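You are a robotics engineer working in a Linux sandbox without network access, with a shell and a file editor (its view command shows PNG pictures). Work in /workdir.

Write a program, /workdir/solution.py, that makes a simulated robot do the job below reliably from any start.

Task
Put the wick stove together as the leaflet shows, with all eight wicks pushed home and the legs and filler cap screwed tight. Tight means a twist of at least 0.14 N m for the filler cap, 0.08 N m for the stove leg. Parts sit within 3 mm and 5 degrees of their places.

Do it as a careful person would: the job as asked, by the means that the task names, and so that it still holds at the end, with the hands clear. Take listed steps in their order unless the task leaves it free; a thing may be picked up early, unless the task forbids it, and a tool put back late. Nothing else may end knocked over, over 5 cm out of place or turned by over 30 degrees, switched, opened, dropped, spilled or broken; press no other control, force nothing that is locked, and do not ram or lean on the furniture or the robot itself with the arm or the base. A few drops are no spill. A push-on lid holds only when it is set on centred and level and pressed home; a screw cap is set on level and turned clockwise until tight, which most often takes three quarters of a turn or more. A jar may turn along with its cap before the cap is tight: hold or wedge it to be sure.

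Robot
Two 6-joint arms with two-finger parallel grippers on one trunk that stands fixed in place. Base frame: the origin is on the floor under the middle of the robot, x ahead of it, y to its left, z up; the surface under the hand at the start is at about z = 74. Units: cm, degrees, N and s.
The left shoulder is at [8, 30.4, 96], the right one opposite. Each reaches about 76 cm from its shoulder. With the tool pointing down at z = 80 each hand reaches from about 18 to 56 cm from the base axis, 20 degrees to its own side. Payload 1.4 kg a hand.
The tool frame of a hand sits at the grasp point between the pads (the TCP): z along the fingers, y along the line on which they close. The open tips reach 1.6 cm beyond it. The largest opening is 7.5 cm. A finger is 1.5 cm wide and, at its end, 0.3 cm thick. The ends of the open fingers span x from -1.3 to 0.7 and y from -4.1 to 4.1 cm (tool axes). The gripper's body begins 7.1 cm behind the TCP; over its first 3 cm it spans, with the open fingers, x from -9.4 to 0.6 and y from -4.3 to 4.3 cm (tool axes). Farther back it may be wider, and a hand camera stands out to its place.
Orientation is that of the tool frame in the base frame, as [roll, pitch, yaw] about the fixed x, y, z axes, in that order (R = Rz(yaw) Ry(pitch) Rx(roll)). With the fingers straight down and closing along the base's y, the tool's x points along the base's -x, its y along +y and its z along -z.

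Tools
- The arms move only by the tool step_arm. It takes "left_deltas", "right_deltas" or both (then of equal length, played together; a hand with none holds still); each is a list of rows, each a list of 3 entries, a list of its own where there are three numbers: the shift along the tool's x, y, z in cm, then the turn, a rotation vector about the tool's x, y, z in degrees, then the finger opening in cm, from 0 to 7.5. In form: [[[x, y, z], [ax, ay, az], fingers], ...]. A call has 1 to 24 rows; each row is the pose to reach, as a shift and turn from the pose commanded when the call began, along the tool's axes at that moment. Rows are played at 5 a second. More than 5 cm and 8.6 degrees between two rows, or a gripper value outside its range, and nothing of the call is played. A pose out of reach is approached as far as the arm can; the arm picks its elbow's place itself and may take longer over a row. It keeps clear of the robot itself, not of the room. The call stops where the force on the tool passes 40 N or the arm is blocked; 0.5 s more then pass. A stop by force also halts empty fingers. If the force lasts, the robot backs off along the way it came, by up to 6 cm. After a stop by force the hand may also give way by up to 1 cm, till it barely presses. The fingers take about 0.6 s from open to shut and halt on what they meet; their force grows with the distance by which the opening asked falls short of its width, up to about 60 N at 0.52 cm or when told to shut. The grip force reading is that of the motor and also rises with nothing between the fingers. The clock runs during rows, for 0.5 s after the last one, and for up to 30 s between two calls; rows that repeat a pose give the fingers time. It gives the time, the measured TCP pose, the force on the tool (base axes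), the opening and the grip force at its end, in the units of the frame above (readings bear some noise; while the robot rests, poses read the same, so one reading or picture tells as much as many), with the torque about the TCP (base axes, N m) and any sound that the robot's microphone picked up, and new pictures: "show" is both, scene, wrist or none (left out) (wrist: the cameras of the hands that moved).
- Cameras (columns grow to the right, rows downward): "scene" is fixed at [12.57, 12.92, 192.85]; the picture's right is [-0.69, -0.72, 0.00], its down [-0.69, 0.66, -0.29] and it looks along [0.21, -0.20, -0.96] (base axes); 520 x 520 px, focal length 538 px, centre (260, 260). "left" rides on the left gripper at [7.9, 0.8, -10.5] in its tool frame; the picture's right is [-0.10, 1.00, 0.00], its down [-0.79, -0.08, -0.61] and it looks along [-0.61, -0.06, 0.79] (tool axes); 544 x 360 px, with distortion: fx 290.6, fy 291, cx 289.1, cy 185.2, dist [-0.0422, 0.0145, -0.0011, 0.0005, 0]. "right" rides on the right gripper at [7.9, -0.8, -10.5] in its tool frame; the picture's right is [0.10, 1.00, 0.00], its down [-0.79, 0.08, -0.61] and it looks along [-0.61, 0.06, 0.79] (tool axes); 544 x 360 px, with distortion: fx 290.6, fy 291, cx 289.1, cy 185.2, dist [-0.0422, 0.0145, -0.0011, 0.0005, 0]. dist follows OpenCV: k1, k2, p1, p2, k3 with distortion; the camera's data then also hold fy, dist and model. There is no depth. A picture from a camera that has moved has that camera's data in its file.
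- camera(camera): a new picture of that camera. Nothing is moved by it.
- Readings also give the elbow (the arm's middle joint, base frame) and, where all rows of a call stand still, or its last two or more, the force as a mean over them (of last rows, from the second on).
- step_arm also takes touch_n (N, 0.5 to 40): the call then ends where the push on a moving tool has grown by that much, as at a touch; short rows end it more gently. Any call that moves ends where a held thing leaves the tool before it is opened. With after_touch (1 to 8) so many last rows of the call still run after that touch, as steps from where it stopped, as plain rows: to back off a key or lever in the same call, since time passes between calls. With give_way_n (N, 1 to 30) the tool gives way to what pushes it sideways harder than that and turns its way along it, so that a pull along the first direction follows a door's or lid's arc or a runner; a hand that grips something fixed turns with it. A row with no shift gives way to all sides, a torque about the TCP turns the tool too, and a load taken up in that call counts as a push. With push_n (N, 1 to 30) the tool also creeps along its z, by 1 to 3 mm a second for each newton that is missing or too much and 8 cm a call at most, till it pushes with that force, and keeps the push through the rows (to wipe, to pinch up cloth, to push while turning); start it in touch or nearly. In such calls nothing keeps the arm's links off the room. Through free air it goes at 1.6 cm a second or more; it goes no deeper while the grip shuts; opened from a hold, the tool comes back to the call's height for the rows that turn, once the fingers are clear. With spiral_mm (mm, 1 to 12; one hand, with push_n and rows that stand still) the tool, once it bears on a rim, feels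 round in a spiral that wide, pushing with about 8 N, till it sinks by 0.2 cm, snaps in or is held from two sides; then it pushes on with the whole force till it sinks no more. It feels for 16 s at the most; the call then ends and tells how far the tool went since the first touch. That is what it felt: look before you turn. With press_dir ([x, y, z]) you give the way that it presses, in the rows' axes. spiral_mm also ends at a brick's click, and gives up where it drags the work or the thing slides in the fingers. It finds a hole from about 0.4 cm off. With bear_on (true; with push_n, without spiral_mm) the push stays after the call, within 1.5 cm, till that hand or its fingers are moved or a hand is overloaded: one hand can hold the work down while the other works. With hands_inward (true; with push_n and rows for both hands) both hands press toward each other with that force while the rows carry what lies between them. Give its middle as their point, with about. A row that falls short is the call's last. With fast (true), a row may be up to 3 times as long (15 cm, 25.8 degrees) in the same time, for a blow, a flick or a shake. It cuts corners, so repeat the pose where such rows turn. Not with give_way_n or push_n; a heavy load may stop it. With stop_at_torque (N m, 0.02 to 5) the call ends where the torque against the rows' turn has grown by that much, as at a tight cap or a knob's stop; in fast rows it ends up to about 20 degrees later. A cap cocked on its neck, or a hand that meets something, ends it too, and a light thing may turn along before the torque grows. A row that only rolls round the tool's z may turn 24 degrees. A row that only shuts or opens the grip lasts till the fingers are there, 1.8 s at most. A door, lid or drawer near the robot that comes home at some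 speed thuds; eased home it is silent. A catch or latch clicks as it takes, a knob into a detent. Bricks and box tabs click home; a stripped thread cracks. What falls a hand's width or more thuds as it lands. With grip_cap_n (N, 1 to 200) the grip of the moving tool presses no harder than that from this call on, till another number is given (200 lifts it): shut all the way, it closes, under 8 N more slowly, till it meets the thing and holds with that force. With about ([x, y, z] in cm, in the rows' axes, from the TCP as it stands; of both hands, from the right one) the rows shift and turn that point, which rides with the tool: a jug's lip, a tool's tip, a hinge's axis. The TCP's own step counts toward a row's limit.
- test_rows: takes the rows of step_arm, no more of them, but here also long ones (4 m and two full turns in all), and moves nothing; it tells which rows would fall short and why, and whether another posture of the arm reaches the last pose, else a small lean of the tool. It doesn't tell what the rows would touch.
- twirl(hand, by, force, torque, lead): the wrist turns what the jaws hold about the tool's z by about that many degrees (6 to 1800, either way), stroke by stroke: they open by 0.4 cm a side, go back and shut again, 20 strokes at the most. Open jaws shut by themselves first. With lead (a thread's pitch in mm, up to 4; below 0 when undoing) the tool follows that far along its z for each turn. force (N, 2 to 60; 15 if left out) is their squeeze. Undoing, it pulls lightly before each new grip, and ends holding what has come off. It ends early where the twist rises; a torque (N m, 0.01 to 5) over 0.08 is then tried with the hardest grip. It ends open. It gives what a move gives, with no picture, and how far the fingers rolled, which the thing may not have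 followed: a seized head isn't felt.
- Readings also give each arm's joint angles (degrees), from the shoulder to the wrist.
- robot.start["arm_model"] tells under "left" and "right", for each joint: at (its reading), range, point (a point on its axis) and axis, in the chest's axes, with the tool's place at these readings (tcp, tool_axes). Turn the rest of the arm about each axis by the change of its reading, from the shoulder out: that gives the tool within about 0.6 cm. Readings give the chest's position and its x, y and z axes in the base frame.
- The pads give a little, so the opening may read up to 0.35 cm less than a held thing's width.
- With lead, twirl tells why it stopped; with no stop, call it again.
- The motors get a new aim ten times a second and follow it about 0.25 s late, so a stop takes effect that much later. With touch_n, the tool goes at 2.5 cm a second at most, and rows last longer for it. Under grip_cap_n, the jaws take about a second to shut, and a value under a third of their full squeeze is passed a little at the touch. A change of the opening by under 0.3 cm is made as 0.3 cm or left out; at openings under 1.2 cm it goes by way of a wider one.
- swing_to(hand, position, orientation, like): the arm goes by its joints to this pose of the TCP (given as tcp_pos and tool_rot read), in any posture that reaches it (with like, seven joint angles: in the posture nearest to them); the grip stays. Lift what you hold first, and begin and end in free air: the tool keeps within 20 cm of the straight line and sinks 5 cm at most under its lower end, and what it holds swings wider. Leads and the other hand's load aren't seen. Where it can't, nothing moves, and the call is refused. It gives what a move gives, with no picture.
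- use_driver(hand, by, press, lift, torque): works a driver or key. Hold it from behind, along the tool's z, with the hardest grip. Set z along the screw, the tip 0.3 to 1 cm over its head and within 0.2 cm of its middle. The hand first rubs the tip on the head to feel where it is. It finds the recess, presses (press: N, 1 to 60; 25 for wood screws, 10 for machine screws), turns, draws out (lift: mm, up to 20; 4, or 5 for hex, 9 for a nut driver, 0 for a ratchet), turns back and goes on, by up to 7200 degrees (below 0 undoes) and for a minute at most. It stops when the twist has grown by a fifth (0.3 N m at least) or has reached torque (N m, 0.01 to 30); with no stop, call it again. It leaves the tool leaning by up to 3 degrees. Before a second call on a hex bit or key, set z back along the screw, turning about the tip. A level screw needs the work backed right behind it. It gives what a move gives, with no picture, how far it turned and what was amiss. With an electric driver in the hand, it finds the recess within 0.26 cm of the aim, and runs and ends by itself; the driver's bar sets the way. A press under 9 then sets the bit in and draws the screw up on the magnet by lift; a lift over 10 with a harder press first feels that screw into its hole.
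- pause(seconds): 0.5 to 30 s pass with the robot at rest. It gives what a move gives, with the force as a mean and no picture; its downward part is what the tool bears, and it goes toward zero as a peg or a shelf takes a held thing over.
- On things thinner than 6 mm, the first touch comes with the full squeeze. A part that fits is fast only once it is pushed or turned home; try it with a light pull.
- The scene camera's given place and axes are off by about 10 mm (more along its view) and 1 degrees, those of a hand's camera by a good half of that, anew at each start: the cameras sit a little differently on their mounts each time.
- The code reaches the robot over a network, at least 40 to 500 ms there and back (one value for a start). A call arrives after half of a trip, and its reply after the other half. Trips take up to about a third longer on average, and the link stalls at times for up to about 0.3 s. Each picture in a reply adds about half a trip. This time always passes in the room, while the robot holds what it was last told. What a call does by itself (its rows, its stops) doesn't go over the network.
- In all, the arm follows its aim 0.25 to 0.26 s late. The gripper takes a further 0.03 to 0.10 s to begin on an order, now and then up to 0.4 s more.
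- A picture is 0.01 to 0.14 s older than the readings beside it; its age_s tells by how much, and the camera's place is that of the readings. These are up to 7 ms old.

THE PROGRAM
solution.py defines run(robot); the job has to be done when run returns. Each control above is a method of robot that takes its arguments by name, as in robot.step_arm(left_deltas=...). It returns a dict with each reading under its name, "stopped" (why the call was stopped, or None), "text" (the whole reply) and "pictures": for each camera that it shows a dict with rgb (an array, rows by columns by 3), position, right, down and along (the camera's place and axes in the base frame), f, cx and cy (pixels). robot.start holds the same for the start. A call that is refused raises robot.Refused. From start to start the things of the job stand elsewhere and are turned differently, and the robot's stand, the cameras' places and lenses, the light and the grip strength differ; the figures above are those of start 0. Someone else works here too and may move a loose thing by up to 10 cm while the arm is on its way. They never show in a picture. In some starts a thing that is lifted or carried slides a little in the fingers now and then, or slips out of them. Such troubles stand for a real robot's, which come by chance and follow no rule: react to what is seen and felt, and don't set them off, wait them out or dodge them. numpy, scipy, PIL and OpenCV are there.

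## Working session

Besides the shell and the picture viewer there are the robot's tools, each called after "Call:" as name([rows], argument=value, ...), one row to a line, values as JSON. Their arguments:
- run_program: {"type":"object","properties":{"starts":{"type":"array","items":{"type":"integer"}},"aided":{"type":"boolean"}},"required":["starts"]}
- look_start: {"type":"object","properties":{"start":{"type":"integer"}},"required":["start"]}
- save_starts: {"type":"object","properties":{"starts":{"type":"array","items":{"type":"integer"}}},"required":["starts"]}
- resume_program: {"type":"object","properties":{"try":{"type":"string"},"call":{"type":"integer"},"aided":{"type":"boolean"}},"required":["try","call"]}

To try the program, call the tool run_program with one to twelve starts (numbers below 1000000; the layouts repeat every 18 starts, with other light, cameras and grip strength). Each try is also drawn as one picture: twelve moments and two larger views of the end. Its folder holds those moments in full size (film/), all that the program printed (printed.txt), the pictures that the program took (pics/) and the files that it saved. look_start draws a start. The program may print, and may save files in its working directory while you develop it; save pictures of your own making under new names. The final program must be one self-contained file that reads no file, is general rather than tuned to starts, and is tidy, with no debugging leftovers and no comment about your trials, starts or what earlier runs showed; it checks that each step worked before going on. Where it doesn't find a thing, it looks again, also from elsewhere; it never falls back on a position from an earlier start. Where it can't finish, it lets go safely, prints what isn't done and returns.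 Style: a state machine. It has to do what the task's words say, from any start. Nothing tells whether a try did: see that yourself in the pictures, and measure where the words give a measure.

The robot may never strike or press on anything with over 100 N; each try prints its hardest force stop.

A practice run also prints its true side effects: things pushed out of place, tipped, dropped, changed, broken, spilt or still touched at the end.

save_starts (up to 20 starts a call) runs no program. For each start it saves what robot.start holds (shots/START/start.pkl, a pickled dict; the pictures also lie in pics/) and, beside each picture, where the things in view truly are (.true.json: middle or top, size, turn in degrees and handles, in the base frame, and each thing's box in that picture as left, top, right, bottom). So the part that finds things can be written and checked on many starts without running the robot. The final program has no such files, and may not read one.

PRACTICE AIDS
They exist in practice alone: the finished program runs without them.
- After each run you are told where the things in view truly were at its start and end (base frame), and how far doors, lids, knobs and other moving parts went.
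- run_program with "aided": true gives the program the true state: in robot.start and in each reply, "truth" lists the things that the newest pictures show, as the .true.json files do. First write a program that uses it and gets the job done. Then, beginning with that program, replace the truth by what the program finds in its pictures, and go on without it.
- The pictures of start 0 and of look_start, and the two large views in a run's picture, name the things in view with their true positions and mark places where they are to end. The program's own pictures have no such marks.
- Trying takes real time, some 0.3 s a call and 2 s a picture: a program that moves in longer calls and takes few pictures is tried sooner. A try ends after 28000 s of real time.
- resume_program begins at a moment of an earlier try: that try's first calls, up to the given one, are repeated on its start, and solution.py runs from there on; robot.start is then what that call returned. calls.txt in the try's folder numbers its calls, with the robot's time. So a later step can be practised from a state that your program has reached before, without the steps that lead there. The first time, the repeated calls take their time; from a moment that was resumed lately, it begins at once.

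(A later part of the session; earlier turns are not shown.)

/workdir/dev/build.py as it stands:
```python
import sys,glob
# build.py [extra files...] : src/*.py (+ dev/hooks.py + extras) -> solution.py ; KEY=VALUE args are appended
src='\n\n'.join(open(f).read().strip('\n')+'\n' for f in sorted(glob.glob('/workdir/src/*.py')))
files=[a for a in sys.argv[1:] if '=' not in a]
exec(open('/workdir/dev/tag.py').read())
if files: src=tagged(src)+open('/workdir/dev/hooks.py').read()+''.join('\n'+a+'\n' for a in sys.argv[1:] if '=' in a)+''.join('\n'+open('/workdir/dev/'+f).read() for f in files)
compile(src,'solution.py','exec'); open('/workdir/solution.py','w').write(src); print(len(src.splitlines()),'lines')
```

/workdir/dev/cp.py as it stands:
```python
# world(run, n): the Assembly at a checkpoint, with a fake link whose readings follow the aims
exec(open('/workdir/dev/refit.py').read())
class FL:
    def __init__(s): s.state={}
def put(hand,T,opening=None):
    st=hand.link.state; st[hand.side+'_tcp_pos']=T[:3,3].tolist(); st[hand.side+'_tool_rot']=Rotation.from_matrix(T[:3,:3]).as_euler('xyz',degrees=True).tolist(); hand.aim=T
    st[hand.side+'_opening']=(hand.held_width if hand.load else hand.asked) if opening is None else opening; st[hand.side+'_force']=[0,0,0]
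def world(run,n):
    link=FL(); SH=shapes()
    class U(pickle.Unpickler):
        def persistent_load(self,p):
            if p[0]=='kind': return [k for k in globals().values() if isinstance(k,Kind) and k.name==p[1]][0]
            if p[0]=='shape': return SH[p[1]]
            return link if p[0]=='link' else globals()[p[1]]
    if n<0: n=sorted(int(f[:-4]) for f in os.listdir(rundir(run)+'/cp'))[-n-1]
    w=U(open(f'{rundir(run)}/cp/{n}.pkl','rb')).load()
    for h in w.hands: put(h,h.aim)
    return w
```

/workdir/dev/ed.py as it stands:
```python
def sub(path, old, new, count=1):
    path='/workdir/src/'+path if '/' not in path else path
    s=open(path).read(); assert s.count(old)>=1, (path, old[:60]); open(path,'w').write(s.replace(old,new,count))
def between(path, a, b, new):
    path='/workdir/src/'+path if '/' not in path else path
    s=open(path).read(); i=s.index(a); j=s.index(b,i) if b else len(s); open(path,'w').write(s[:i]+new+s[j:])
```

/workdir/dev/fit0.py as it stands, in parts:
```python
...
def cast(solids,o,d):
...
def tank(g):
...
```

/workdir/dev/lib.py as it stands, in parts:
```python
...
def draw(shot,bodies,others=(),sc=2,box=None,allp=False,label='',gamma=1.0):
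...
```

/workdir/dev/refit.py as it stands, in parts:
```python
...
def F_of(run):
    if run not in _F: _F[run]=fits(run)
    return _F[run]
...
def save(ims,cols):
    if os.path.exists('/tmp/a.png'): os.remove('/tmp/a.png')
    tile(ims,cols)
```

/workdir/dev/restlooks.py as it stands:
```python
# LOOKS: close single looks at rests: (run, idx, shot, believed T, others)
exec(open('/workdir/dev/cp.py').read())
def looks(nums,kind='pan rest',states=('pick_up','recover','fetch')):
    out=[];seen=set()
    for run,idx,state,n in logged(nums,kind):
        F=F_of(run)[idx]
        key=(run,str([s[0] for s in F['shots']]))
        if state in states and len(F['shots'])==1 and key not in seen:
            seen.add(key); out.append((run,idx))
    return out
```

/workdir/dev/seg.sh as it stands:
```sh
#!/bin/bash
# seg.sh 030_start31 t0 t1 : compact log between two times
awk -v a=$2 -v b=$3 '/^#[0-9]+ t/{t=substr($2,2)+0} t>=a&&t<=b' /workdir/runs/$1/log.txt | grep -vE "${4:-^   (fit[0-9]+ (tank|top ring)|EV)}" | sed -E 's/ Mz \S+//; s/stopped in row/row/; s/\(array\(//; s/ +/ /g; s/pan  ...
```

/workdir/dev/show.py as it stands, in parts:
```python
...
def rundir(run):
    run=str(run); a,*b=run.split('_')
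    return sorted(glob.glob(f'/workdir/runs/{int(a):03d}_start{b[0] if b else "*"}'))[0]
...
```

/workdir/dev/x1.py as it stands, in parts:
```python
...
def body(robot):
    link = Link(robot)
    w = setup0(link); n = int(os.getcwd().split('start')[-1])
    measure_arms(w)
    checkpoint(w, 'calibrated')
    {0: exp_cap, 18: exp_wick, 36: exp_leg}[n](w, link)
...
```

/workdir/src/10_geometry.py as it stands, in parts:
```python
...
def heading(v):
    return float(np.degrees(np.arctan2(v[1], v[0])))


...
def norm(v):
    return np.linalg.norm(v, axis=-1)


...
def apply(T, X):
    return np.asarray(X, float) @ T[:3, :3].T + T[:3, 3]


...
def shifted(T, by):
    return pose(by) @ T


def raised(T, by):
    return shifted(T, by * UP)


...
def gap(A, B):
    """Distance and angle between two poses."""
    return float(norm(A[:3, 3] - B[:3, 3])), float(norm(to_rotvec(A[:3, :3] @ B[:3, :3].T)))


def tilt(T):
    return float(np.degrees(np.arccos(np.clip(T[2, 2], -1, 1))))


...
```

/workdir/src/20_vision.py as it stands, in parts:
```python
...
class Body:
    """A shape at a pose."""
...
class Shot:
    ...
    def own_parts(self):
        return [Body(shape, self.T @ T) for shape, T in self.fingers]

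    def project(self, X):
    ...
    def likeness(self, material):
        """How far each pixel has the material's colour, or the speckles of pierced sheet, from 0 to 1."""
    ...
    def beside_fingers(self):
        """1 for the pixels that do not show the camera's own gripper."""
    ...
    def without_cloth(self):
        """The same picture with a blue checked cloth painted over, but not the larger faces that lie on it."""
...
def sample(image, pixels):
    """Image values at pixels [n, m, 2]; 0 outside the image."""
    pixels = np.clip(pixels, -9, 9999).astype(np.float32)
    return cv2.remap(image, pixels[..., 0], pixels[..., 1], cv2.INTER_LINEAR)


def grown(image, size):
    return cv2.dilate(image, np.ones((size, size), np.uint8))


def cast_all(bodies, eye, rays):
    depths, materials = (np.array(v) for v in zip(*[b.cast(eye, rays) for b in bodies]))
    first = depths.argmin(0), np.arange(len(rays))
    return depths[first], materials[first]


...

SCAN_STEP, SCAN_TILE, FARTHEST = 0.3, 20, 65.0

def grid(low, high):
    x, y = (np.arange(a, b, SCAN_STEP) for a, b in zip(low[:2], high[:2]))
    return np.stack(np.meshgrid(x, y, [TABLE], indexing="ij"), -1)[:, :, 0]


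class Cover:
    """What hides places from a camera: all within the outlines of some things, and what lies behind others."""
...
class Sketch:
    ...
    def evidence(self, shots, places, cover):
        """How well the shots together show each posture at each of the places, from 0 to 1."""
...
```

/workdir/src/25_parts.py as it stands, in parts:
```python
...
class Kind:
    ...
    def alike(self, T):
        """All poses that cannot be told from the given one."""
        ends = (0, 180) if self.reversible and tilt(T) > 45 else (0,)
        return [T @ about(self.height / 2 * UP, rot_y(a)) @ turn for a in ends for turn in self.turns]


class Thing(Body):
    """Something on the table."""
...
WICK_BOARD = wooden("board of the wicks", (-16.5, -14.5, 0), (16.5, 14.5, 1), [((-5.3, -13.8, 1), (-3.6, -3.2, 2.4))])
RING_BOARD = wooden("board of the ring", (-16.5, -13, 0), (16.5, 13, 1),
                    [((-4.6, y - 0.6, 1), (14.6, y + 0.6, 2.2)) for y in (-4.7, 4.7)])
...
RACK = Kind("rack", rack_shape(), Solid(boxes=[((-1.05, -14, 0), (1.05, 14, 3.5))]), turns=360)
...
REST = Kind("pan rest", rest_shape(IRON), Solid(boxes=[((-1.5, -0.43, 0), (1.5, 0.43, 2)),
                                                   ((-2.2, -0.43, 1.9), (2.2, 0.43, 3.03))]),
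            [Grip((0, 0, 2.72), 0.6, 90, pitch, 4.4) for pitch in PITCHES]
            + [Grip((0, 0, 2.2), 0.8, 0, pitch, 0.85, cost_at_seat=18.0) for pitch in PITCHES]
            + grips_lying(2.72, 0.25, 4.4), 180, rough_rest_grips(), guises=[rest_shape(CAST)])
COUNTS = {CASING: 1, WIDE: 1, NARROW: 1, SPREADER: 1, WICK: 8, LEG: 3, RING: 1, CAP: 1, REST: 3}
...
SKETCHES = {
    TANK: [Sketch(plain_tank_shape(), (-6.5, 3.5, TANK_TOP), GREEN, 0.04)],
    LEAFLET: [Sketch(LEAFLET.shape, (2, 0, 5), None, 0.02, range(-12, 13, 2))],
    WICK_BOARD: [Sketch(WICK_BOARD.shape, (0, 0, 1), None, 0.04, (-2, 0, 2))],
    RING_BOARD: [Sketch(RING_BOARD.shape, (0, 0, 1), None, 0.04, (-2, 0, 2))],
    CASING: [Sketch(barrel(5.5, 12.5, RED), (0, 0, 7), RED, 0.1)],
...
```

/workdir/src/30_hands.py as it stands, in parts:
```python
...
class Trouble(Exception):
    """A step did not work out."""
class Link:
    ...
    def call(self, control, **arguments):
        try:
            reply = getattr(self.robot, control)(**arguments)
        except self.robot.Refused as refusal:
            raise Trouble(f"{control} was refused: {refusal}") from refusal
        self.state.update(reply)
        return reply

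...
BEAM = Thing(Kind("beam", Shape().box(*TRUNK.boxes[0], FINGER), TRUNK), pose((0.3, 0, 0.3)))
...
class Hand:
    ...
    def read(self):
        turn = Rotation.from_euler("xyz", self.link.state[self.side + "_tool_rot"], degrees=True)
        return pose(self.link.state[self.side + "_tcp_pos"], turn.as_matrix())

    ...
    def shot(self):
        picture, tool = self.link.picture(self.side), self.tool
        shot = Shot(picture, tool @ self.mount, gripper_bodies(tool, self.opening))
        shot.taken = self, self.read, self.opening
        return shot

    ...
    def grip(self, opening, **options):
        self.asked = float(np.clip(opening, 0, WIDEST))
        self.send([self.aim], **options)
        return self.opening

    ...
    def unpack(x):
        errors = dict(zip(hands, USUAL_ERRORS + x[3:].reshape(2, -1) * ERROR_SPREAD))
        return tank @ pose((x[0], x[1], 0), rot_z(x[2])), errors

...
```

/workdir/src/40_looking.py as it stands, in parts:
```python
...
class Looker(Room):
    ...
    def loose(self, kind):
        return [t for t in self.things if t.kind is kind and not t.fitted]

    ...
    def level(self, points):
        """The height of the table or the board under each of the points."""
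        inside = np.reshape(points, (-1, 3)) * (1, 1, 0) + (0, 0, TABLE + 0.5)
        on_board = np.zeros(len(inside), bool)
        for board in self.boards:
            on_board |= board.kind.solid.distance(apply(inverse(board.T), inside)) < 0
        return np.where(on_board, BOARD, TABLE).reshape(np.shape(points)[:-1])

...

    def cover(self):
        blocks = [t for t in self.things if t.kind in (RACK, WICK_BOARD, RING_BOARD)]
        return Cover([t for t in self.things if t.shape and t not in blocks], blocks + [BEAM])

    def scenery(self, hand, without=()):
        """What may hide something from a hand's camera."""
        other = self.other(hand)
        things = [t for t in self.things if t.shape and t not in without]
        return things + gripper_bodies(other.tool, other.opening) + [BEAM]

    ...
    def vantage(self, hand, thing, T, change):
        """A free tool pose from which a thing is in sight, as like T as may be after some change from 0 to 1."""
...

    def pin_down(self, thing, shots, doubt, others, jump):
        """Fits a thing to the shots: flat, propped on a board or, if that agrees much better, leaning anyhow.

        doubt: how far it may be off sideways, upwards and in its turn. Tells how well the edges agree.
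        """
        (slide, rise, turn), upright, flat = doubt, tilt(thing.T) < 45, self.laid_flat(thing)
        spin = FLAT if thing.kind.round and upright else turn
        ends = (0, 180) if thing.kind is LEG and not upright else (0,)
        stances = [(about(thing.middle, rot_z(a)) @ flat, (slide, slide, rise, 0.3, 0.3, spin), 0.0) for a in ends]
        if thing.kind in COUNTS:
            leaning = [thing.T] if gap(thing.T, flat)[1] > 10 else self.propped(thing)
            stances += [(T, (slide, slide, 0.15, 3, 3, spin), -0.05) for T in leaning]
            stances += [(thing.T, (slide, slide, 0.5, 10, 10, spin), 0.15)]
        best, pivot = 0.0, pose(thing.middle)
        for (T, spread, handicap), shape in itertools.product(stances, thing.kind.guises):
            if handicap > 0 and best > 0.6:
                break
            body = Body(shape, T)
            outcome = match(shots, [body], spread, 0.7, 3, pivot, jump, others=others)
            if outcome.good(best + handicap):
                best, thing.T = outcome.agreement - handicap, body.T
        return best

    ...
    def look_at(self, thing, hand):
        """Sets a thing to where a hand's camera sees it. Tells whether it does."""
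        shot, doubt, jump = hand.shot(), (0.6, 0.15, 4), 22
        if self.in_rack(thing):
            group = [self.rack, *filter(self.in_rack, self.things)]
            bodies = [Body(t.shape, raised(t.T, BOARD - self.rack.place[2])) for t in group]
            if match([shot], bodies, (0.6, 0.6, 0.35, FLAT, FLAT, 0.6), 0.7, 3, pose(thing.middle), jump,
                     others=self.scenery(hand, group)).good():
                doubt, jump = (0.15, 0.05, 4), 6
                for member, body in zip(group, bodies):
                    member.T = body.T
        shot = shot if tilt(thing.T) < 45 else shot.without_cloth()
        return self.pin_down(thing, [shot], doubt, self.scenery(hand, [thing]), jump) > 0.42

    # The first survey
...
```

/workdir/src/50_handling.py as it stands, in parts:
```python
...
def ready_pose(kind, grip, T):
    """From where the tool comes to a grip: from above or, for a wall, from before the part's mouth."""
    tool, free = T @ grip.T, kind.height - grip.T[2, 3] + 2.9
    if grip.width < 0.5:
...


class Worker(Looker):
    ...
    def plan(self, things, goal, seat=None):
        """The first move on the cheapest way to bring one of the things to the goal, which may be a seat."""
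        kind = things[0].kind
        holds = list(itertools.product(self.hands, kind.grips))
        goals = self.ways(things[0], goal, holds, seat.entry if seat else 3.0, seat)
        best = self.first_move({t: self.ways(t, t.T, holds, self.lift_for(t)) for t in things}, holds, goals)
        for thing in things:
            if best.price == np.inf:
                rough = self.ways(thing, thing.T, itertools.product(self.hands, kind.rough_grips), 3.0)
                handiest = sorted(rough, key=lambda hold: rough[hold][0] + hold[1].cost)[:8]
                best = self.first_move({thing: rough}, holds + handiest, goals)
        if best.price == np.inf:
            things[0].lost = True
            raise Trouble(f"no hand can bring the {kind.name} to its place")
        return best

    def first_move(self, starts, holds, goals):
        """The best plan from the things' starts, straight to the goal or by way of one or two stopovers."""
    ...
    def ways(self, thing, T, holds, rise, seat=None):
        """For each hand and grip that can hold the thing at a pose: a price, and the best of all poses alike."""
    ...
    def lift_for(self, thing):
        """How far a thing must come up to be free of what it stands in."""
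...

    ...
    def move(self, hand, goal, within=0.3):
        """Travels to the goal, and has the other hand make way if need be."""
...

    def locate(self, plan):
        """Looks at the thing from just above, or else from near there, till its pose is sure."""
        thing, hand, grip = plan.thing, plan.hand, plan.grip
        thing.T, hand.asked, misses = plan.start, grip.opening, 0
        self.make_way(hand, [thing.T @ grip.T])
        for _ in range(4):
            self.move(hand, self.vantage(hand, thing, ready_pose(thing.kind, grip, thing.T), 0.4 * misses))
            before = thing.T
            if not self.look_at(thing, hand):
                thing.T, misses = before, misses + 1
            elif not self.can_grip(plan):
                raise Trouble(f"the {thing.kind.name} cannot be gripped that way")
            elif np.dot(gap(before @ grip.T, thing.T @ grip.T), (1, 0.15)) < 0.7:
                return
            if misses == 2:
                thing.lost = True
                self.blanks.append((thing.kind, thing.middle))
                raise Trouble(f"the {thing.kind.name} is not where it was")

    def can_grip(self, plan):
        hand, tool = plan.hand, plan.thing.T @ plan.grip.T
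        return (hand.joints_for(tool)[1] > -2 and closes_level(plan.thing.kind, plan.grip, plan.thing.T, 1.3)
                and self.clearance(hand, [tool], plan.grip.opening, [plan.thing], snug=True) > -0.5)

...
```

View /tmp/a.png

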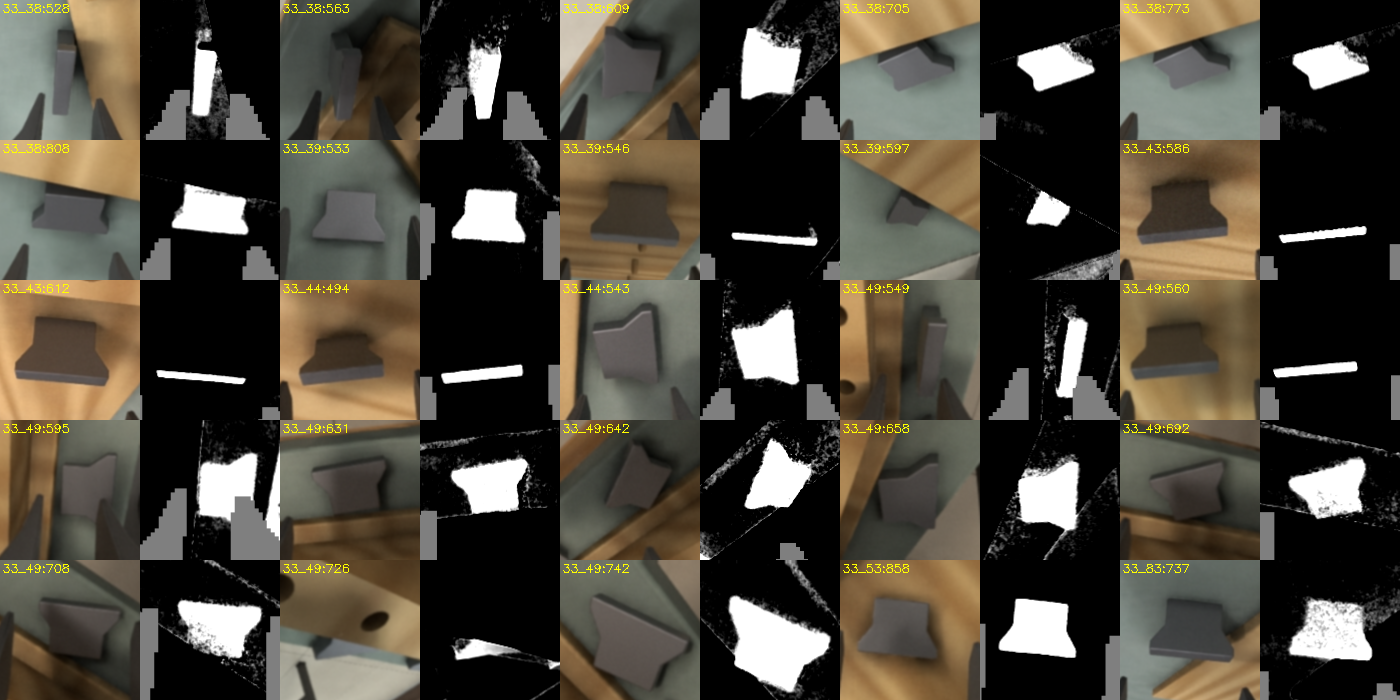

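```bash
cd /workdir && cat > /tmp/t3.py <<'E'
exec(open('/workdir/dev/restlooks.py').read())
import time
def overlap(shot, body, others):
    corners = shot.project(apply(body.T, body.shape.creases[:, :3]))
    low, high = np.clip([corners.min(0) - 10, corners.max(0) + 10], 0, shot.size - 1)
    pixels = np.stack(np.meshgrid(*map(np.arange, low, high + 1, (2, 2))), -1)
    rays = shot.rays(pixels)
    (depth, face), (before, cover) = body.cast(shot.eye, rays), cast_all([*others, *shot.own_parts()], shot.eye, rays)
    grey = sample(np.maximum(shot.likeness(LIT), shot.likeness(IRON)), pixels).ravel()
    near = grown(np.uint8(face != NOTHING).reshape(pixels.shape[:2]), 9).ravel() > 0
    known = (sample(shot.beside_fingers(), pixels).ravel() > 0.5) & ((depth<before) | (cover >= WOOD))
    inside = known & (face != NOTHING) & (depth < before+0.5)
    return grey[inside].sum() / (grey[known & near].sum() + (1 - grey[inside & (face == LIT)]).sum() + 5)
W={}
def wof(run,call):
    n=max([k for k in (int(f[:-4]) for f in os.listdir(rundir(run)+'/cp')) if k<=call])
    if (run,n) not in W: W[run,n]=world(run,n)
    return W[run,n]
L=looks([33]); ims=[]
a,b,c=map(int,sys.argv[1:4])
for run,idx in L[a:b:c]:
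    t0=time.time()
    shots,b0,b1,oth=unpack(run,F_of(run)[idx]); s=shots[0]; w=wof(run,s.call[0])
    thing=Thing(REST,b0[0].T); w.things=[t for t in w.things if t.kind is not REST or norm(t.middle-thing.middle)>5]
    places=grid(thing.middle-3.5,thing.middle+3.5); places[...,2]=w.level(places)
    R=[(thing,22)]
    for sk in SKETCHES[REST]:
        sc=sk.evidence([s],places,w.cover())
        tops=sc.max((1,2)); pk=[k for k in np.argsort(-tops) if tops[k]>=max(tops[k-1],tops[(k+1)%len(tops)])][:3]
        for k in pk: R.append((Thing(REST,shifted(sk.postures[k],places[np.unravel_index(sc[k].argmax(),sc[k].shape)])),8))
    M=[]
    for t,j in R:
        ag=w.pin_down(t,[s],(0.6,0.15,6),oth,j); M.append((ag,overlap(s,Body(REST.guises[1],t.T),oth)))
    k=int(np.argmax([(x+2*y)+(.1 if i==0 else 0) for i,(x,y) in enumerate(M)]))
    print(run,idx,k,' '.join(f"{'L' if tilt(t.T)>45 else 'S'}{x*100:.0f}/{y*100:.0f}" for (t,_),(x,y) in zip(R,M)),'%.1fs'%(time.time()-t0))
    ims.append(draw(s,[Body(REST.guises[1],R[k][0].T)],oth,sc=1,box=(170,150),gamma=.8,label=f"{run[3:]}:{idx} {'L' if tilt(R[k][0].T)>45 else 'S'}{k} {M[k][0]*100:.0f}/{M[k][1]*100:.0f}"))
save(ims,8)
E
python3 /tmp/t3.py 0 97 3
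```

```text
33_38 528 0 S71/79 S75/76 S21/45 L29/42 L21/32 L34/45 6.2s
33_38 559 0 S61/81 S62/81 S35/44 S30/18 L32/67 L22/46 L26/56 8.7s
33_38 603 0 L53/85 S27/50 S30/48 S20/44 L55/66 L49/71 L34/73 7.1s
33_38 614 0 L95/91 S43/36 S24/39 S23/40 L95/91 L43/67 L47/74 5.3s
33_38 705 4 L71/81 S32/84 S27/55 S23/76 L73/89 L56/85 L39/85 7.5s
33_38 737 0 L100/87 S62/68 S28/83 S57/73 L100/88 L53/74 L58/90 7.0s
33_38 802 0 L62/90 S54/86 S32/83 L72/84 L52/81 L53/85 5.9s
33_38 811 0 L95/91 S26/31 S45/33 S32/39 L95/91 L35/63 L37/54 5.0s
33_39 533 0 L95/92 S46/42 S23/43 S26/44 L95/92 L38/74 L45/76 5.0s
33_39 543 0 L70/93 S21/60 S21/72 S24/12 L70/92 L36/82 L41/65 5.6s
33_39 571 1 S49/77 S94/83 S33/77 S20/59 L33/48 L26/31 L20/28 6.3s
33_39 599 4 L69/66 S43/41 S9/16 S8/17 L64/88 L31/75 L34/76 6.5s
33_43 586 0 S97/80 S97/80 S29/17 L42/53 L41/15 L45/29 4.2s
33_43 609 0 S62/86 S59/86 S29/55 S26/44 L27/21 L20/40 L26/42 5.9s
33_43 632 0 L100/81 S23/45 S31/28 S33/22 L100/81 L54/64 L57/62 4.9s
33_44 496 0 S96/83 S96/84 L63/32 L32/24 L56/32 2.8s
33_44 543 0 L63/94 S38/46 S18/15 S33/69 L63/94 L33/80 L38/75 6.0s
33_49 547 1 S60/9 S49/89 S35/62 S23/57 L32/47 L32/44 L18/41 7.9s
33_49 555 0 S78/75 S78/76 S25/50 L25/47 L33/8 L21/38 5.3s
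33_49 562 0 S95/82 S96/82 S18/24 S28/34 L26/28 L27/28 L34/32 5.2s
33_49 595 3 S52/14 S39/43 S23/44 L53/86 L46/65 L38/74 6.2s
33_49 607 4 S41/10 S33/36 S35/40 S21/47 L54/75 L36/69 L61/64 6.6s
33_49 636 4 L61/76 S55/11 S28/45 S22/42 L62/91 L44/71 L41/71 6.2s
33_49 646 0 L46/84 S31/50 S28/57 S11/58 L48/82 L23/69 L34/60 7.3s
33_49 658 3 L44/92 S24/63 S29/52 L60/92 L36/78 L31/59 6.7s
33_49 670 0 L42/65 S59/58 S26/50 S19/63 L31/60 L49/65 L40/51 6.3s
33_49 698 0 L61/92 S21/48 S43/4 L66/92 L32/76 L35/67 6.5s
33_49 712 4 L53/84 S31/53 S25/50 S40/54 L66/84 L52/64 L51/56 6.9s
33_49 726 3 L44/35 S43/60 S58/65 S38/80 L46/48 L38/43 L51/49 6.4s
33_49 738 5 L16/74 S41/8 S27/67 S15/58 L52/71 L65/91 L37/76 7.7s
33_53 837 0 S90/82 S90/82 L42/69 L58/75 L62/82 2.5s
33_83 698 0 S86/93 S85/93 S16/76 L63/79 L32/72 L26/48 5.2s
33_83 737 0 S82/93 S82/93 S50/88 S23/40 L50/17 L31/20 L33/46 6.1s
```

View /tmp/a.png

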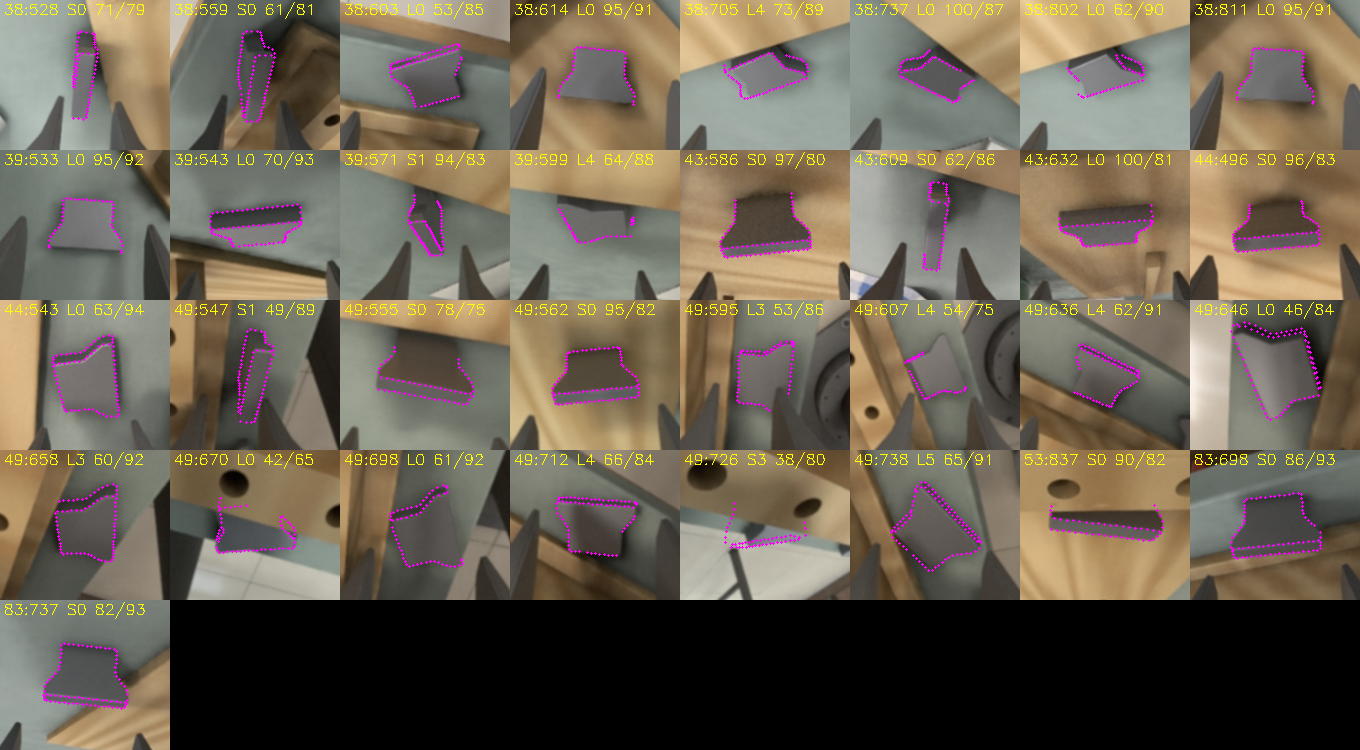

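```bash
cd /workdir && python3 - <<'E'
exec(open('dev/ed.py').read())
sub('20_vision.py','''SCAN_STEP, SCAN_TILE''','''def iron_overlap(shot, body, others):
    """How well a patch of cast iron's colour fills a body's upward faces and ends at its outline, from 0 to 1."""
    outline = shot.project(apply(body.T, body.shape.creases[:, :3]))
    low, high = np.clip([outline.min(0) - 10, outline.max(0) + 10], 0, shot.size - 1)
    pixels = np.stack(np.meshgrid(*map(np.arange, low, high + 1, (2, 2))), -1)
    rays = shot.rays(pixels)
    depth, face = body.cast(shot.eye, rays)
    before, backdrop = cast_all([*others, *shot.own_parts()], shot.eye, rays)
    grey = sample(np.maximum(shot.likeness(LIT), shot.likeness(IRON)), pixels).ravel()
    near = grown(np.uint8(face != NOTHING).reshape(pixels.shape[:2]), 9).ravel() > 0
    telling = (sample(shot.beside_fingers(), pixels).ravel() > 0.5) & ((depth < before) | (backdrop >= WOOD))
    inside = telling & (face != NOTHING) & (depth < before + 0.5)
    return grey[inside].sum() / (grey[telling & near].sum() + (1 - grey[inside & (face == LIT)]).sum() + 5)


SCAN_STEP, SCAN_TILE''')
sub('40_looking.py','''        shot = shot if tilt(thing.T) < 45 else shot.without_cloth()
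        return self.pin_down(thing, [shot], doubt, self.scenery(hand, [thing]), jump) > 0.42
''','''        if thing.kind is REST:
            return self.make_out(thing, shot, self.scenery(hand, [thing])) > 0.55
        shot = shot if tilt(thing.T) < 45 else shot.without_cloth()
        return self.pin_down(thing, [shot], doubt, self.scenery(hand, [thing]), jump) > 0.42

    def make_out(self, thing, shot, others):
        """Fits a pan rest to a close shot; it may stand or lie otherwise than thought. Tells how well it agrees."""
        def merit(guess, jump):
            edges = self.pin_down(guess, [shot], (0.6, 0.15, 6), others, jump)
            return (edges + 2 * iron_overlap(shot, Body(REST.guises[1], guess.T), others)) / 3

        best, before = merit(thing, 22) + 0.03, thing.T
        places = grid(thing.middle - 4, thing.middle + 4)
        places[..., 2] = self.level(places)
        for sketch in SKETCHES[REST] * bool(best < 0.85):
            scores = sketch.evidence([shot], places, self.cover([thing]))
            tops = scores.max((1, 2))
            crests = (tops >= np.maximum(np.roll(tops, 1), np.roll(tops, -1))) * tops
            for k in np.argsort(-crests)[:min(3, np.count_nonzero(crests))]:
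                guess = Thing(REST, shifted(sketch.postures[k], places.reshape(-1, 3)[scores[k].argmax()]))
                score = merit(guess, 8)
                if score > best:
                    best, thing.T = score, min(REST.alike(guess.T), key=lambda T: gap(T, before)[1])
        return best
''')
sub('40_looking.py','''    def cover(self):
        blocks = [t for t in self.things if t.kind in (RACK, WICK_BOARD, RING_BOARD)]
        return Cover([t for t in self.things if t.shape and t not in blocks], blocks + [BEAM])''','''    def cover(self, without=()):
        blocks = [t for t in self.things if t.kind in (RACK, WICK_BOARD, RING_BOARD)]
        return Cover([t for t in self.things if t.shape and t not in [*blocks, *without]], blocks + [BEAM])''')
between('50_handling.py','        for _ in range(4):\n            self.move(hand, self.vantage','    def can_grip','''        for look in itertools.count():
            self.move(hand, self.vantage(hand, thing, ready_pose(thing.kind, grip, thing.T), 0.4 * misses))
            before = thing.T
            if not self.look_at(thing, hand):
                thing.T, misses = before, misses + 1
            elif not self.can_grip(plan):
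                raise Trouble(f"the {thing.kind.name} cannot be gripped that way")
            elif look >= 3 or np.dot(gap(before @ grip.T, thing.T @ grip.T), (1, 0.15)) < 0.7:
                return
            if misses == 2:
                thing.lost = True
                self.blanks.append((thing.kind, thing.middle))
                raise Trouble(f"the {thing.kind.name} is not where it was")

''')
E
python3 dev/build.py x4.py; cat > /tmp/t3.py <<'E'
exec(open('/workdir/dev/restlooks.py').read())
import time
def wof(run,call):
    return world(run,max([k for k in (int(f[:-4]) for f in os.listdir(rundir(run)+'/cp')) if k<=call]))
L=looks([int(sys.argv[4])]); ims=[]
a,b,c=map(int,sys.argv[1:4])
for run,idx in L[a:b:c]:
    shots,b0,b1,oth=unpack(run,F_of(run)[idx]); s=shots[0]; w=wof(run,s.call[0])
    thing=Thing(REST,b0[0].T); w.things=[t for t in w.things if t.kind is not REST or norm(t.middle-thing.middle)>5]+[thing]
    m=w.make_out(thing,s,oth)
    ims.append(draw(s,[Body(REST.guises[1],thing.T)],oth,sc=1,box=(170,130),gamma=.8,label=f"{run[3:]}:{idx} {tilt(thing.T):.0f} {m*100:.0f}"))
save(ims,8)
E
cp /tmp/t3.py dev/t_makeout.py; python3 /tmp/t3.py 1 97 3 33
```

```text
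2723 lines
```

View /tmp/a.png

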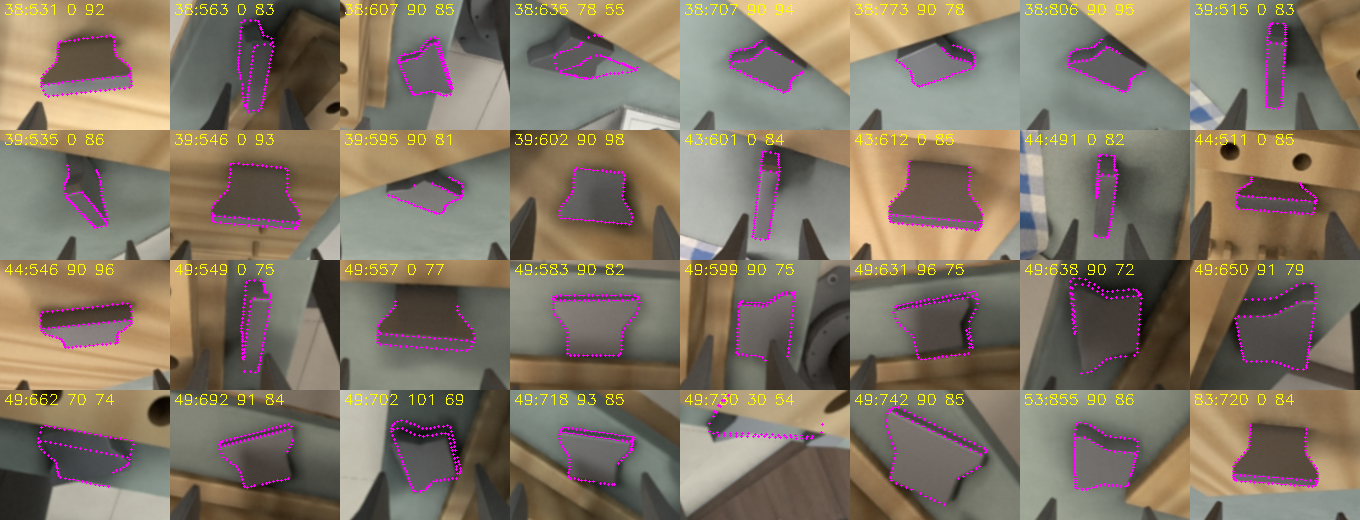

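```bash
cd /workdir && sed -i 's/self.scenery(hand, \[thing\])) > 0.55/self.scenery(hand, [thing])) > 0.62/; s/grid(thing.middle - 4, thing.middle + 4)/grid(thing.middle - 5.9, thing.middle + 5.9)/' src/40_looking.py && python3 dev/build.py x4.py; grep "THING" runs/033_start38/log.txt | grep "rest\|board\|tank"; W=130 dev/seg.sh 033_start38 1690 1990 | grep -v "tank\|top ring\|rest1\|^#.* 1x\|6x 0.0cm\|\[[0-9]*, " | head -60; ls runs/033_start38/cp | sort -n | tail -7; sed -n '/^def rough_rest_grips/,/^$/p;/^def grips_lying/,/^$/p;/^class Grip/,/^def /p' src/25_parts.py
```

```text
2723 lines
THING tank [38.79  8.96 79.  ] 0 -8
THING board of the ring [43.06 36.24 75.1 ] 0 1
THING board of the wicks [ 43.71 -22.81  75.2 ] 0 2
THING pan rest [ 25.93 -11.68  75.21] 10 116
THING pan rest [ 43.55 -38.32  75.48] 0 163
THING pan rest [ 60.09 -18.13  74.64] 51 112
#856 t1691 r 3x 1.2cm 3d > 40.97,1.07,97.97 F 1,0,1 o 4.29 
 OFF [0.25 0.01 0.35]
#859 t1694 r 2x 0.2cm 0d > 40.84,1.22,97.93 F -0,-2,0 o 4.29 
 OFF [ 0.14 -0.06 0.2 ]
#863 t1700 r 9x 1.2cm 0d > 40.94,1.27,97.09 F -2,-2,6 o 4.29 
 OFF [0.09 0.39 0.89]
#866 t1705 r 9x 1.2cm 2d > 40.81,1.18,96.49 F 1,1,3 o 4.29 
 OFF [ 0.12 -0.14 1.01]
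#869 t1708 r 3x 0.8cm 2d touch_=16 > 41.04,1.16,96.51 F -4,-3,1 o 4.29 
-- release rest [ 0.1 , 0.12, -0.17]), 1)
#872 t1711 r 2x 2.9cm 0d > 41.01,1.19,99.40 F -0,-0,-2 o 5.98 
-- inspect rest 
 INSPECT [ 0.08 -0.04 0.52]
 TRUE [ 0.1 , 0.12, -0.17]), 0)
== checkpoint 875 19 done real 2824s cpu 376s
-- fetch rest 
 PLAN rest [ 58.92 -18.05 73.69] 37s right 0eLs10 4.4 34.0 [ 35.89 -12.76 75.43]
-- pick_up rest 
 VANTAGE [ 4. 21.]
#876 t1738 r 15x 35.9cm 32d > 61.30,-23.32,83.10 F -0,0,1 o 5.7 
 fit635 rest [878] a=0.13 n=55 d=0.52,2.12,0.44 r=-0.0,-0.2,-0.9
 fit637 rest [878] a=0.30 n=61 d=1.19,0.06,-0.06 r=1.0,-3.3,-4.3
 fit639 rest [878] a=0.24 n=50 d=0.43,-0.59,0.95 r=-11.4,-8.2,5.2
 VANTAGE [ 2. 10.]
#879 t1743 r 4x 4.8cm 17d > 63.59,-19.42,81.74 F -1,-0,2 o 5.7 
 fit641 rest [881] a=0.19 n=52 d=0.60,-0.48,0.17 r=-0.1,0.0,4.6
 fit643 rest [881] a=0.12 n=40 d=0.48,0.98,0.18 r=-1.3,-1.9,2.8
 fit645 rest [881] a=0.18 n=45 d=-0.06,-0.42,0.91 r=-14.4,-7.3,5.0
!! TROUBLE the rest is not where it was
-- recover rest [12.72, -7.16, -0.17]), 0)
#884 t1750 r 3x 4.0cm 0d > 63.68,-19.41,85.48 F -8,2,-1 o 5.7 
#885 t1754 l 14x 41.4cm 87d > 22.85,52.82,103.19 F -3,-3,-4 o 7.49 
#888 t1760 r 8x 12.3cm 49d > 56.20,-11.17,90.98 F 6,3,0 o 1.31 
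#890 t1762 r 5x 10.2cm 9d > 48.90,-17.53,87.80 F 5,2,1 o 1.31 
#892 t1765 r 7x 9.0cm 38d > 49.19,-11.04,94.16 F -3,-2,-2 o 1.31 
#894 t1769 r 15x 13.4cm 91d > 46.23,-22.56,87.95 F -6,0,-1 o 1.31 
#896 t1803 r 12x 16.7cm 77d > 61.27,-19.01,81.69 F 4,1,0 o 7.49 
 fit705 rest [897] a=0.69 n=42 d=-0.03,0.11,-0.42 r=0.1,0.0,-0.9
#898 t1807 r 11x 3.9cm 72d > 60.00,-22.66,81.29 F 5,0,-0 o 7.49 
 fit707 rest [899] a=0.98 n=45 d=0.45,-0.08,-0.30 r=-0.1,0.1,0.5
 fit709 rest [899] a=0.71 n=49 d=0.10,-0.22,-0.40 r=-4.2,-1.2,-2.0
-- fetch rest 
!! TROUBLE no hand can bring the rest to its place
-- recover rest [12.72, -7.16, -0.17]), 0)
#902 t1821 r 5x 10.8cm 11d > 58.07,-27.98,90.53 F -6,2,-1 o 1.31 
#904 t1823 r 5x 10.1cm 2d > 49.56,-28.63,95.78 F 6,-0,1 o 1.31 
#906 t1827 r 11x 6.1cm 69d > 49.51,-23.00,93.95 F -3,-1,-1 o 1.31 
#908 t1829 r 5x 8.2cm 14d > 51.44,-19.99,86.63 F 0,-1,1 o 1.31 
#910 t1850 r 5x 11.4cm 11d > 61.48,-19.01,81.40 F -6,-1,1 o 7.49 
 fit735 rest [911] a=0.73 n=41 d=-0.39,0.08,-0.39 r=0.1,-0.0,-2.0
#912 t1854 r 11x 4.0cm 72d > 60.03,-22.87,81.28 F 6,1,-1 o 7.49 
 fit737 rest [913] a=1.00 n=44 d=0.59,0.30,-0.34 r=-0.3,0.1,-1.5
 fit739 rest [913] a=0.74 n=46 d=-0.39,-0.70,-0.13 r=-0.2,-2.5,5.4
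-- fetch rest 
!! TROUBLE no hand can bring the rest to its place
-- recover rest [12.72, -7.16, -0.17]), 0)
#916 t1868 r 6x 13.9cm 23d > 53.04,-33.06,87.47 F -9,2,-1 o 1.28 
#918 t1871 r 7x 14.5cm 37d > 49.97,-20.45,94.05 F -4,-1,-2 o 1.28 
#920 t1874 r 9x 4.8cm 55d > 47.85,-17.52,90.70 F -1,-2,0 o 1.28 
#922 t1876 r 6x 3.4cm 33d > 50.90,-15.84,91.05 F -5,-1,-2 o 1.28 
810.pkl
875.pkl
881.pkl
899.pkl
913.pkl
927.pkl
985.pkl
class Grip:
    """A way to hold a part: the tool's pose in the part's frame, and how wide the part is there."""

    def __init__(self, point, depth, yaw, pitch, width, room=1.6, cost=0.0, posture=np.eye(4), skew=0.0, roll=0.0,
                 cost_at_seat=0.0):
        """With the part in a posture, the fingers' middle passes through the point, and ends a depth below it.

        With a skew or roll they come in that far turned, and the part turns into line as they close.
        """
        point, R = apply(posture, point), tool_rotation(yaw, pitch)
        lowest = max(-(R @ corner)[2] for corner in ((0.53, 0, 1.63), (-0.77, 0, 1.46)))
        spot = min((lowest - depth) / cosd(pitch), 1.1)
        place = point - R @ (-0.1 - 0.25 * (1.1 - spot), 0, spot)
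        place[2] = point[2] - depth + lowest
        askew = about(point, rot_z(yaw + skew) @ rot_x(roll) @ rot_z(-yaw))
        self.T, self.hold = inverse(posture) @ askew @ pose(place, R), inverse(pose(place, R)) @ posture
        self.rough, self.cost_at_seat = False, cost_at_seat
        self.width, self.slack = width, 2 * abs(sind(skew)) + abs(sind(roll))
        self.opening = min(WIDEST, width + self.slack + room)
        self.cost = cost + abs(pitch - 10) / 10 + (skew / 12) ** 2 + (roll / 10) ** 2


class Kind:
    """What is known of a sort of part beforehand."""

    def __init__(self, name, shape, solid, grips=(), turns=15, rough_grips=(), reversible=False, guises=()):
        """The part is alike after each of the turns and, if reversible, upside down.

        Rough grips only serve to get it out of a corner. In other light it may look like one of its guises.
        """
        self.name, self.shape, self.solid, self.grips, self.rough_grips = name, shape, solid, grips, rough_grips
        self.turns, self.reversible = [pose(R=rot_z(a)) for a in range(0, 360, turns)], reversible
        self.round, self.guises = turns <= 15, [shape, *guises]
        for grip in rough_grips:
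            grip.rough = True
        self.hull = solid.surface()
        self.height = self.hull[:, 2].max()
        self.radius = norm(self.hull[:, :2]).max()
        self.halo = np.array([polar(self.radius + 1.2, a, z) for a in range(0, 360, 45) for z in (0, self.height / 3)])
        self.lying = self.resting(90)

    def resting(self, angle):
        """The posture of the part when it is tipped by an angle, with its middle over the place."""
        T = pose(R=rot_x(angle)) @ pose(-self.height / 2 * UP)
        return raised(T, -apply(T, self.hull)[:, 2].min())

    def alike(self, T):
        """All poses that cannot be told from the given one."""
        ends = (0, 180) if self.reversible and tilt(T) > 45 else (0,)
        return [T @ about(self.height / 2 * UP, rot_y(a)) @ turn for a in ends for turn in self.turns]


class Thing(Body):
    """Something on the table."""

    def __init__(self, kind, T):
        super().__init__(kind.shape, T)
        self.kind, self.fitted, self.lost = kind, False, False

    @property
    def middle(self):
        return apply(self.T, self.kind.height / 2 * UP)


def rod(radius, height, inner=0.0):
def grips_lying(z, depth, width, room=1.6, walls=(0,)):
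    """Grips near the top of a part that lies on its side, with which it can be set upright."""
    return [Grip((x, 0, z), depth, yaw, pitch, width, room, 3.0, ON_SIDE) for x in walls
            for yaw, pitches in ((90, (55, 45, 35, 15)), (-90, (-40, -30, -20, -10))) for pitch in pitches]

def rough_rest_grips():
    faces = [Grip((x, 0, 2.7 - abs(roll) / 75), 0.4, 0, pitch, 0.85, 1.1, abs(x), skew=skew, roll=roll)
             for x in (-1.4, 0, 1.4) for roll in range(-30, 31, 15)
             for skew in range(-50, 51, 10) for pitch in ROUGH_PITCHES]
    ends = [Grip((0, 0, 2.72), 0.4, 90, pitch, 4.4, 1.1, 2.0, skew=skew)
            for skew in (-12, 0, 12) for pitch in ROUGH_PITCHES]
    spans = [(x, 1.5, yaw, 3.03, 20) for x in (-0.9, 0, 0.9) for yaw in (0, 180)]
    spans += [(0, z, yaw, width, askew) for z, width, askew in ((2.72, 4.4, 10), (0.8, 3.0, 20)) for yaw in (-90, 90)]
    flat = [Grip((x, 0, z), 0.25, yaw, pitch, width, 1.0, abs(x), ON_SIDE, skew)
            for x, z, yaw, width, askew in spans for skew in range(-askew, askew + 1, 10) for pitch in ROUGH_PITCHES]
    return faces + ends + flat
```

```bash
cd /workdir && cat > /tmp/t4.py <<'E'
exec(open('/workdir/dev/cp.py').read())
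import time
for n in (899,913):
    w=world('33_38',n); t=w.loose(REST)[0]; print(t.middle,tilt(t.T),heading(t.T[:3,0]),w.boards[1].place)
    t0=time.time()
    try: p=w.plan([t],w.tank.T@w.seat.T,w.seat); print(p.hand.side,p.grip.width,p.price,time.time()-t0)
    except Trouble as e: print(e)
E
python3 /tmp/t4.py; python3 - <<'E'
exec(open('/workdir/dev/ed.py').read())
sub('40_looking.py','''    def pin_down(''','''    def surfaced(self, thing):
        """The pose of a thing, raised as far as it seems to be sunk into what it is on."""
        hull = apply(thing.T, thing.kind.hull)
        return raised(thing.T, max(0.0, self.level(hull).min() - hull[:, 2].min()))

    def pin_down(''')
sub('40_looking.py','''            stances += [(thing.T, (slide, slide, 0.5, 10, 10, spin), 0.15)]
''','''        if thing.kind in COUNTS and (thing.kind is not REST or len(shots) == 1):
            stances += [(thing.T, (slide, slide, 0.5, 10, 10, spin), 0.15)]
''')
f='50_handling.py'
sub(f,'''        best = self.first_move({t: self.ways(t, t.T, holds, self.lift_for(t)) for t in things}, holds, goals)
''','''        starts = {thing: self.ways(thing, self.surfaced(thing), holds, self.lift_for(thing)) for thing in things}
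        best = self.first_move(starts, holds, goals)
''')
sub(f,'rough = self.ways(thing, thing.T, itertools','rough = self.ways(thing, self.surfaced(thing), itertools')
sub(f,'hand, tool = plan.hand, plan.thing.T @ plan.grip.T','hand, tool = plan.hand, self.surfaced(plan.thing) @ plan.grip.T')
E
python3 dev/build.py x4.py; python3 /tmp/t4.py
```

```text
[ 62.35 -21.46  73.89] 90.13233417429917 100.3981892116309 [ 43.71 -22.81  74.  ]
no hand can bring the pan rest to its place
[ 62.52 -21.36  73.81] 90.13765246632352 102.41644379336888 [ 43.71 -22.81  74.  ]
no hand can bring the pan rest to its place
2730 lines
[ 62.35 -21.46  73.89] 90.13233417429917 100.3981892116309 [ 43.71 -22.81  74.  ]
right 3.0 32.47809475296625 15.40623950958252
[ 62.52 -21.36  73.81] 90.13765246632352 102.41644379336888 [ 43.71 -22.81  74.  ]
right 3.0 32.92802275247983 15.290382146835327
```

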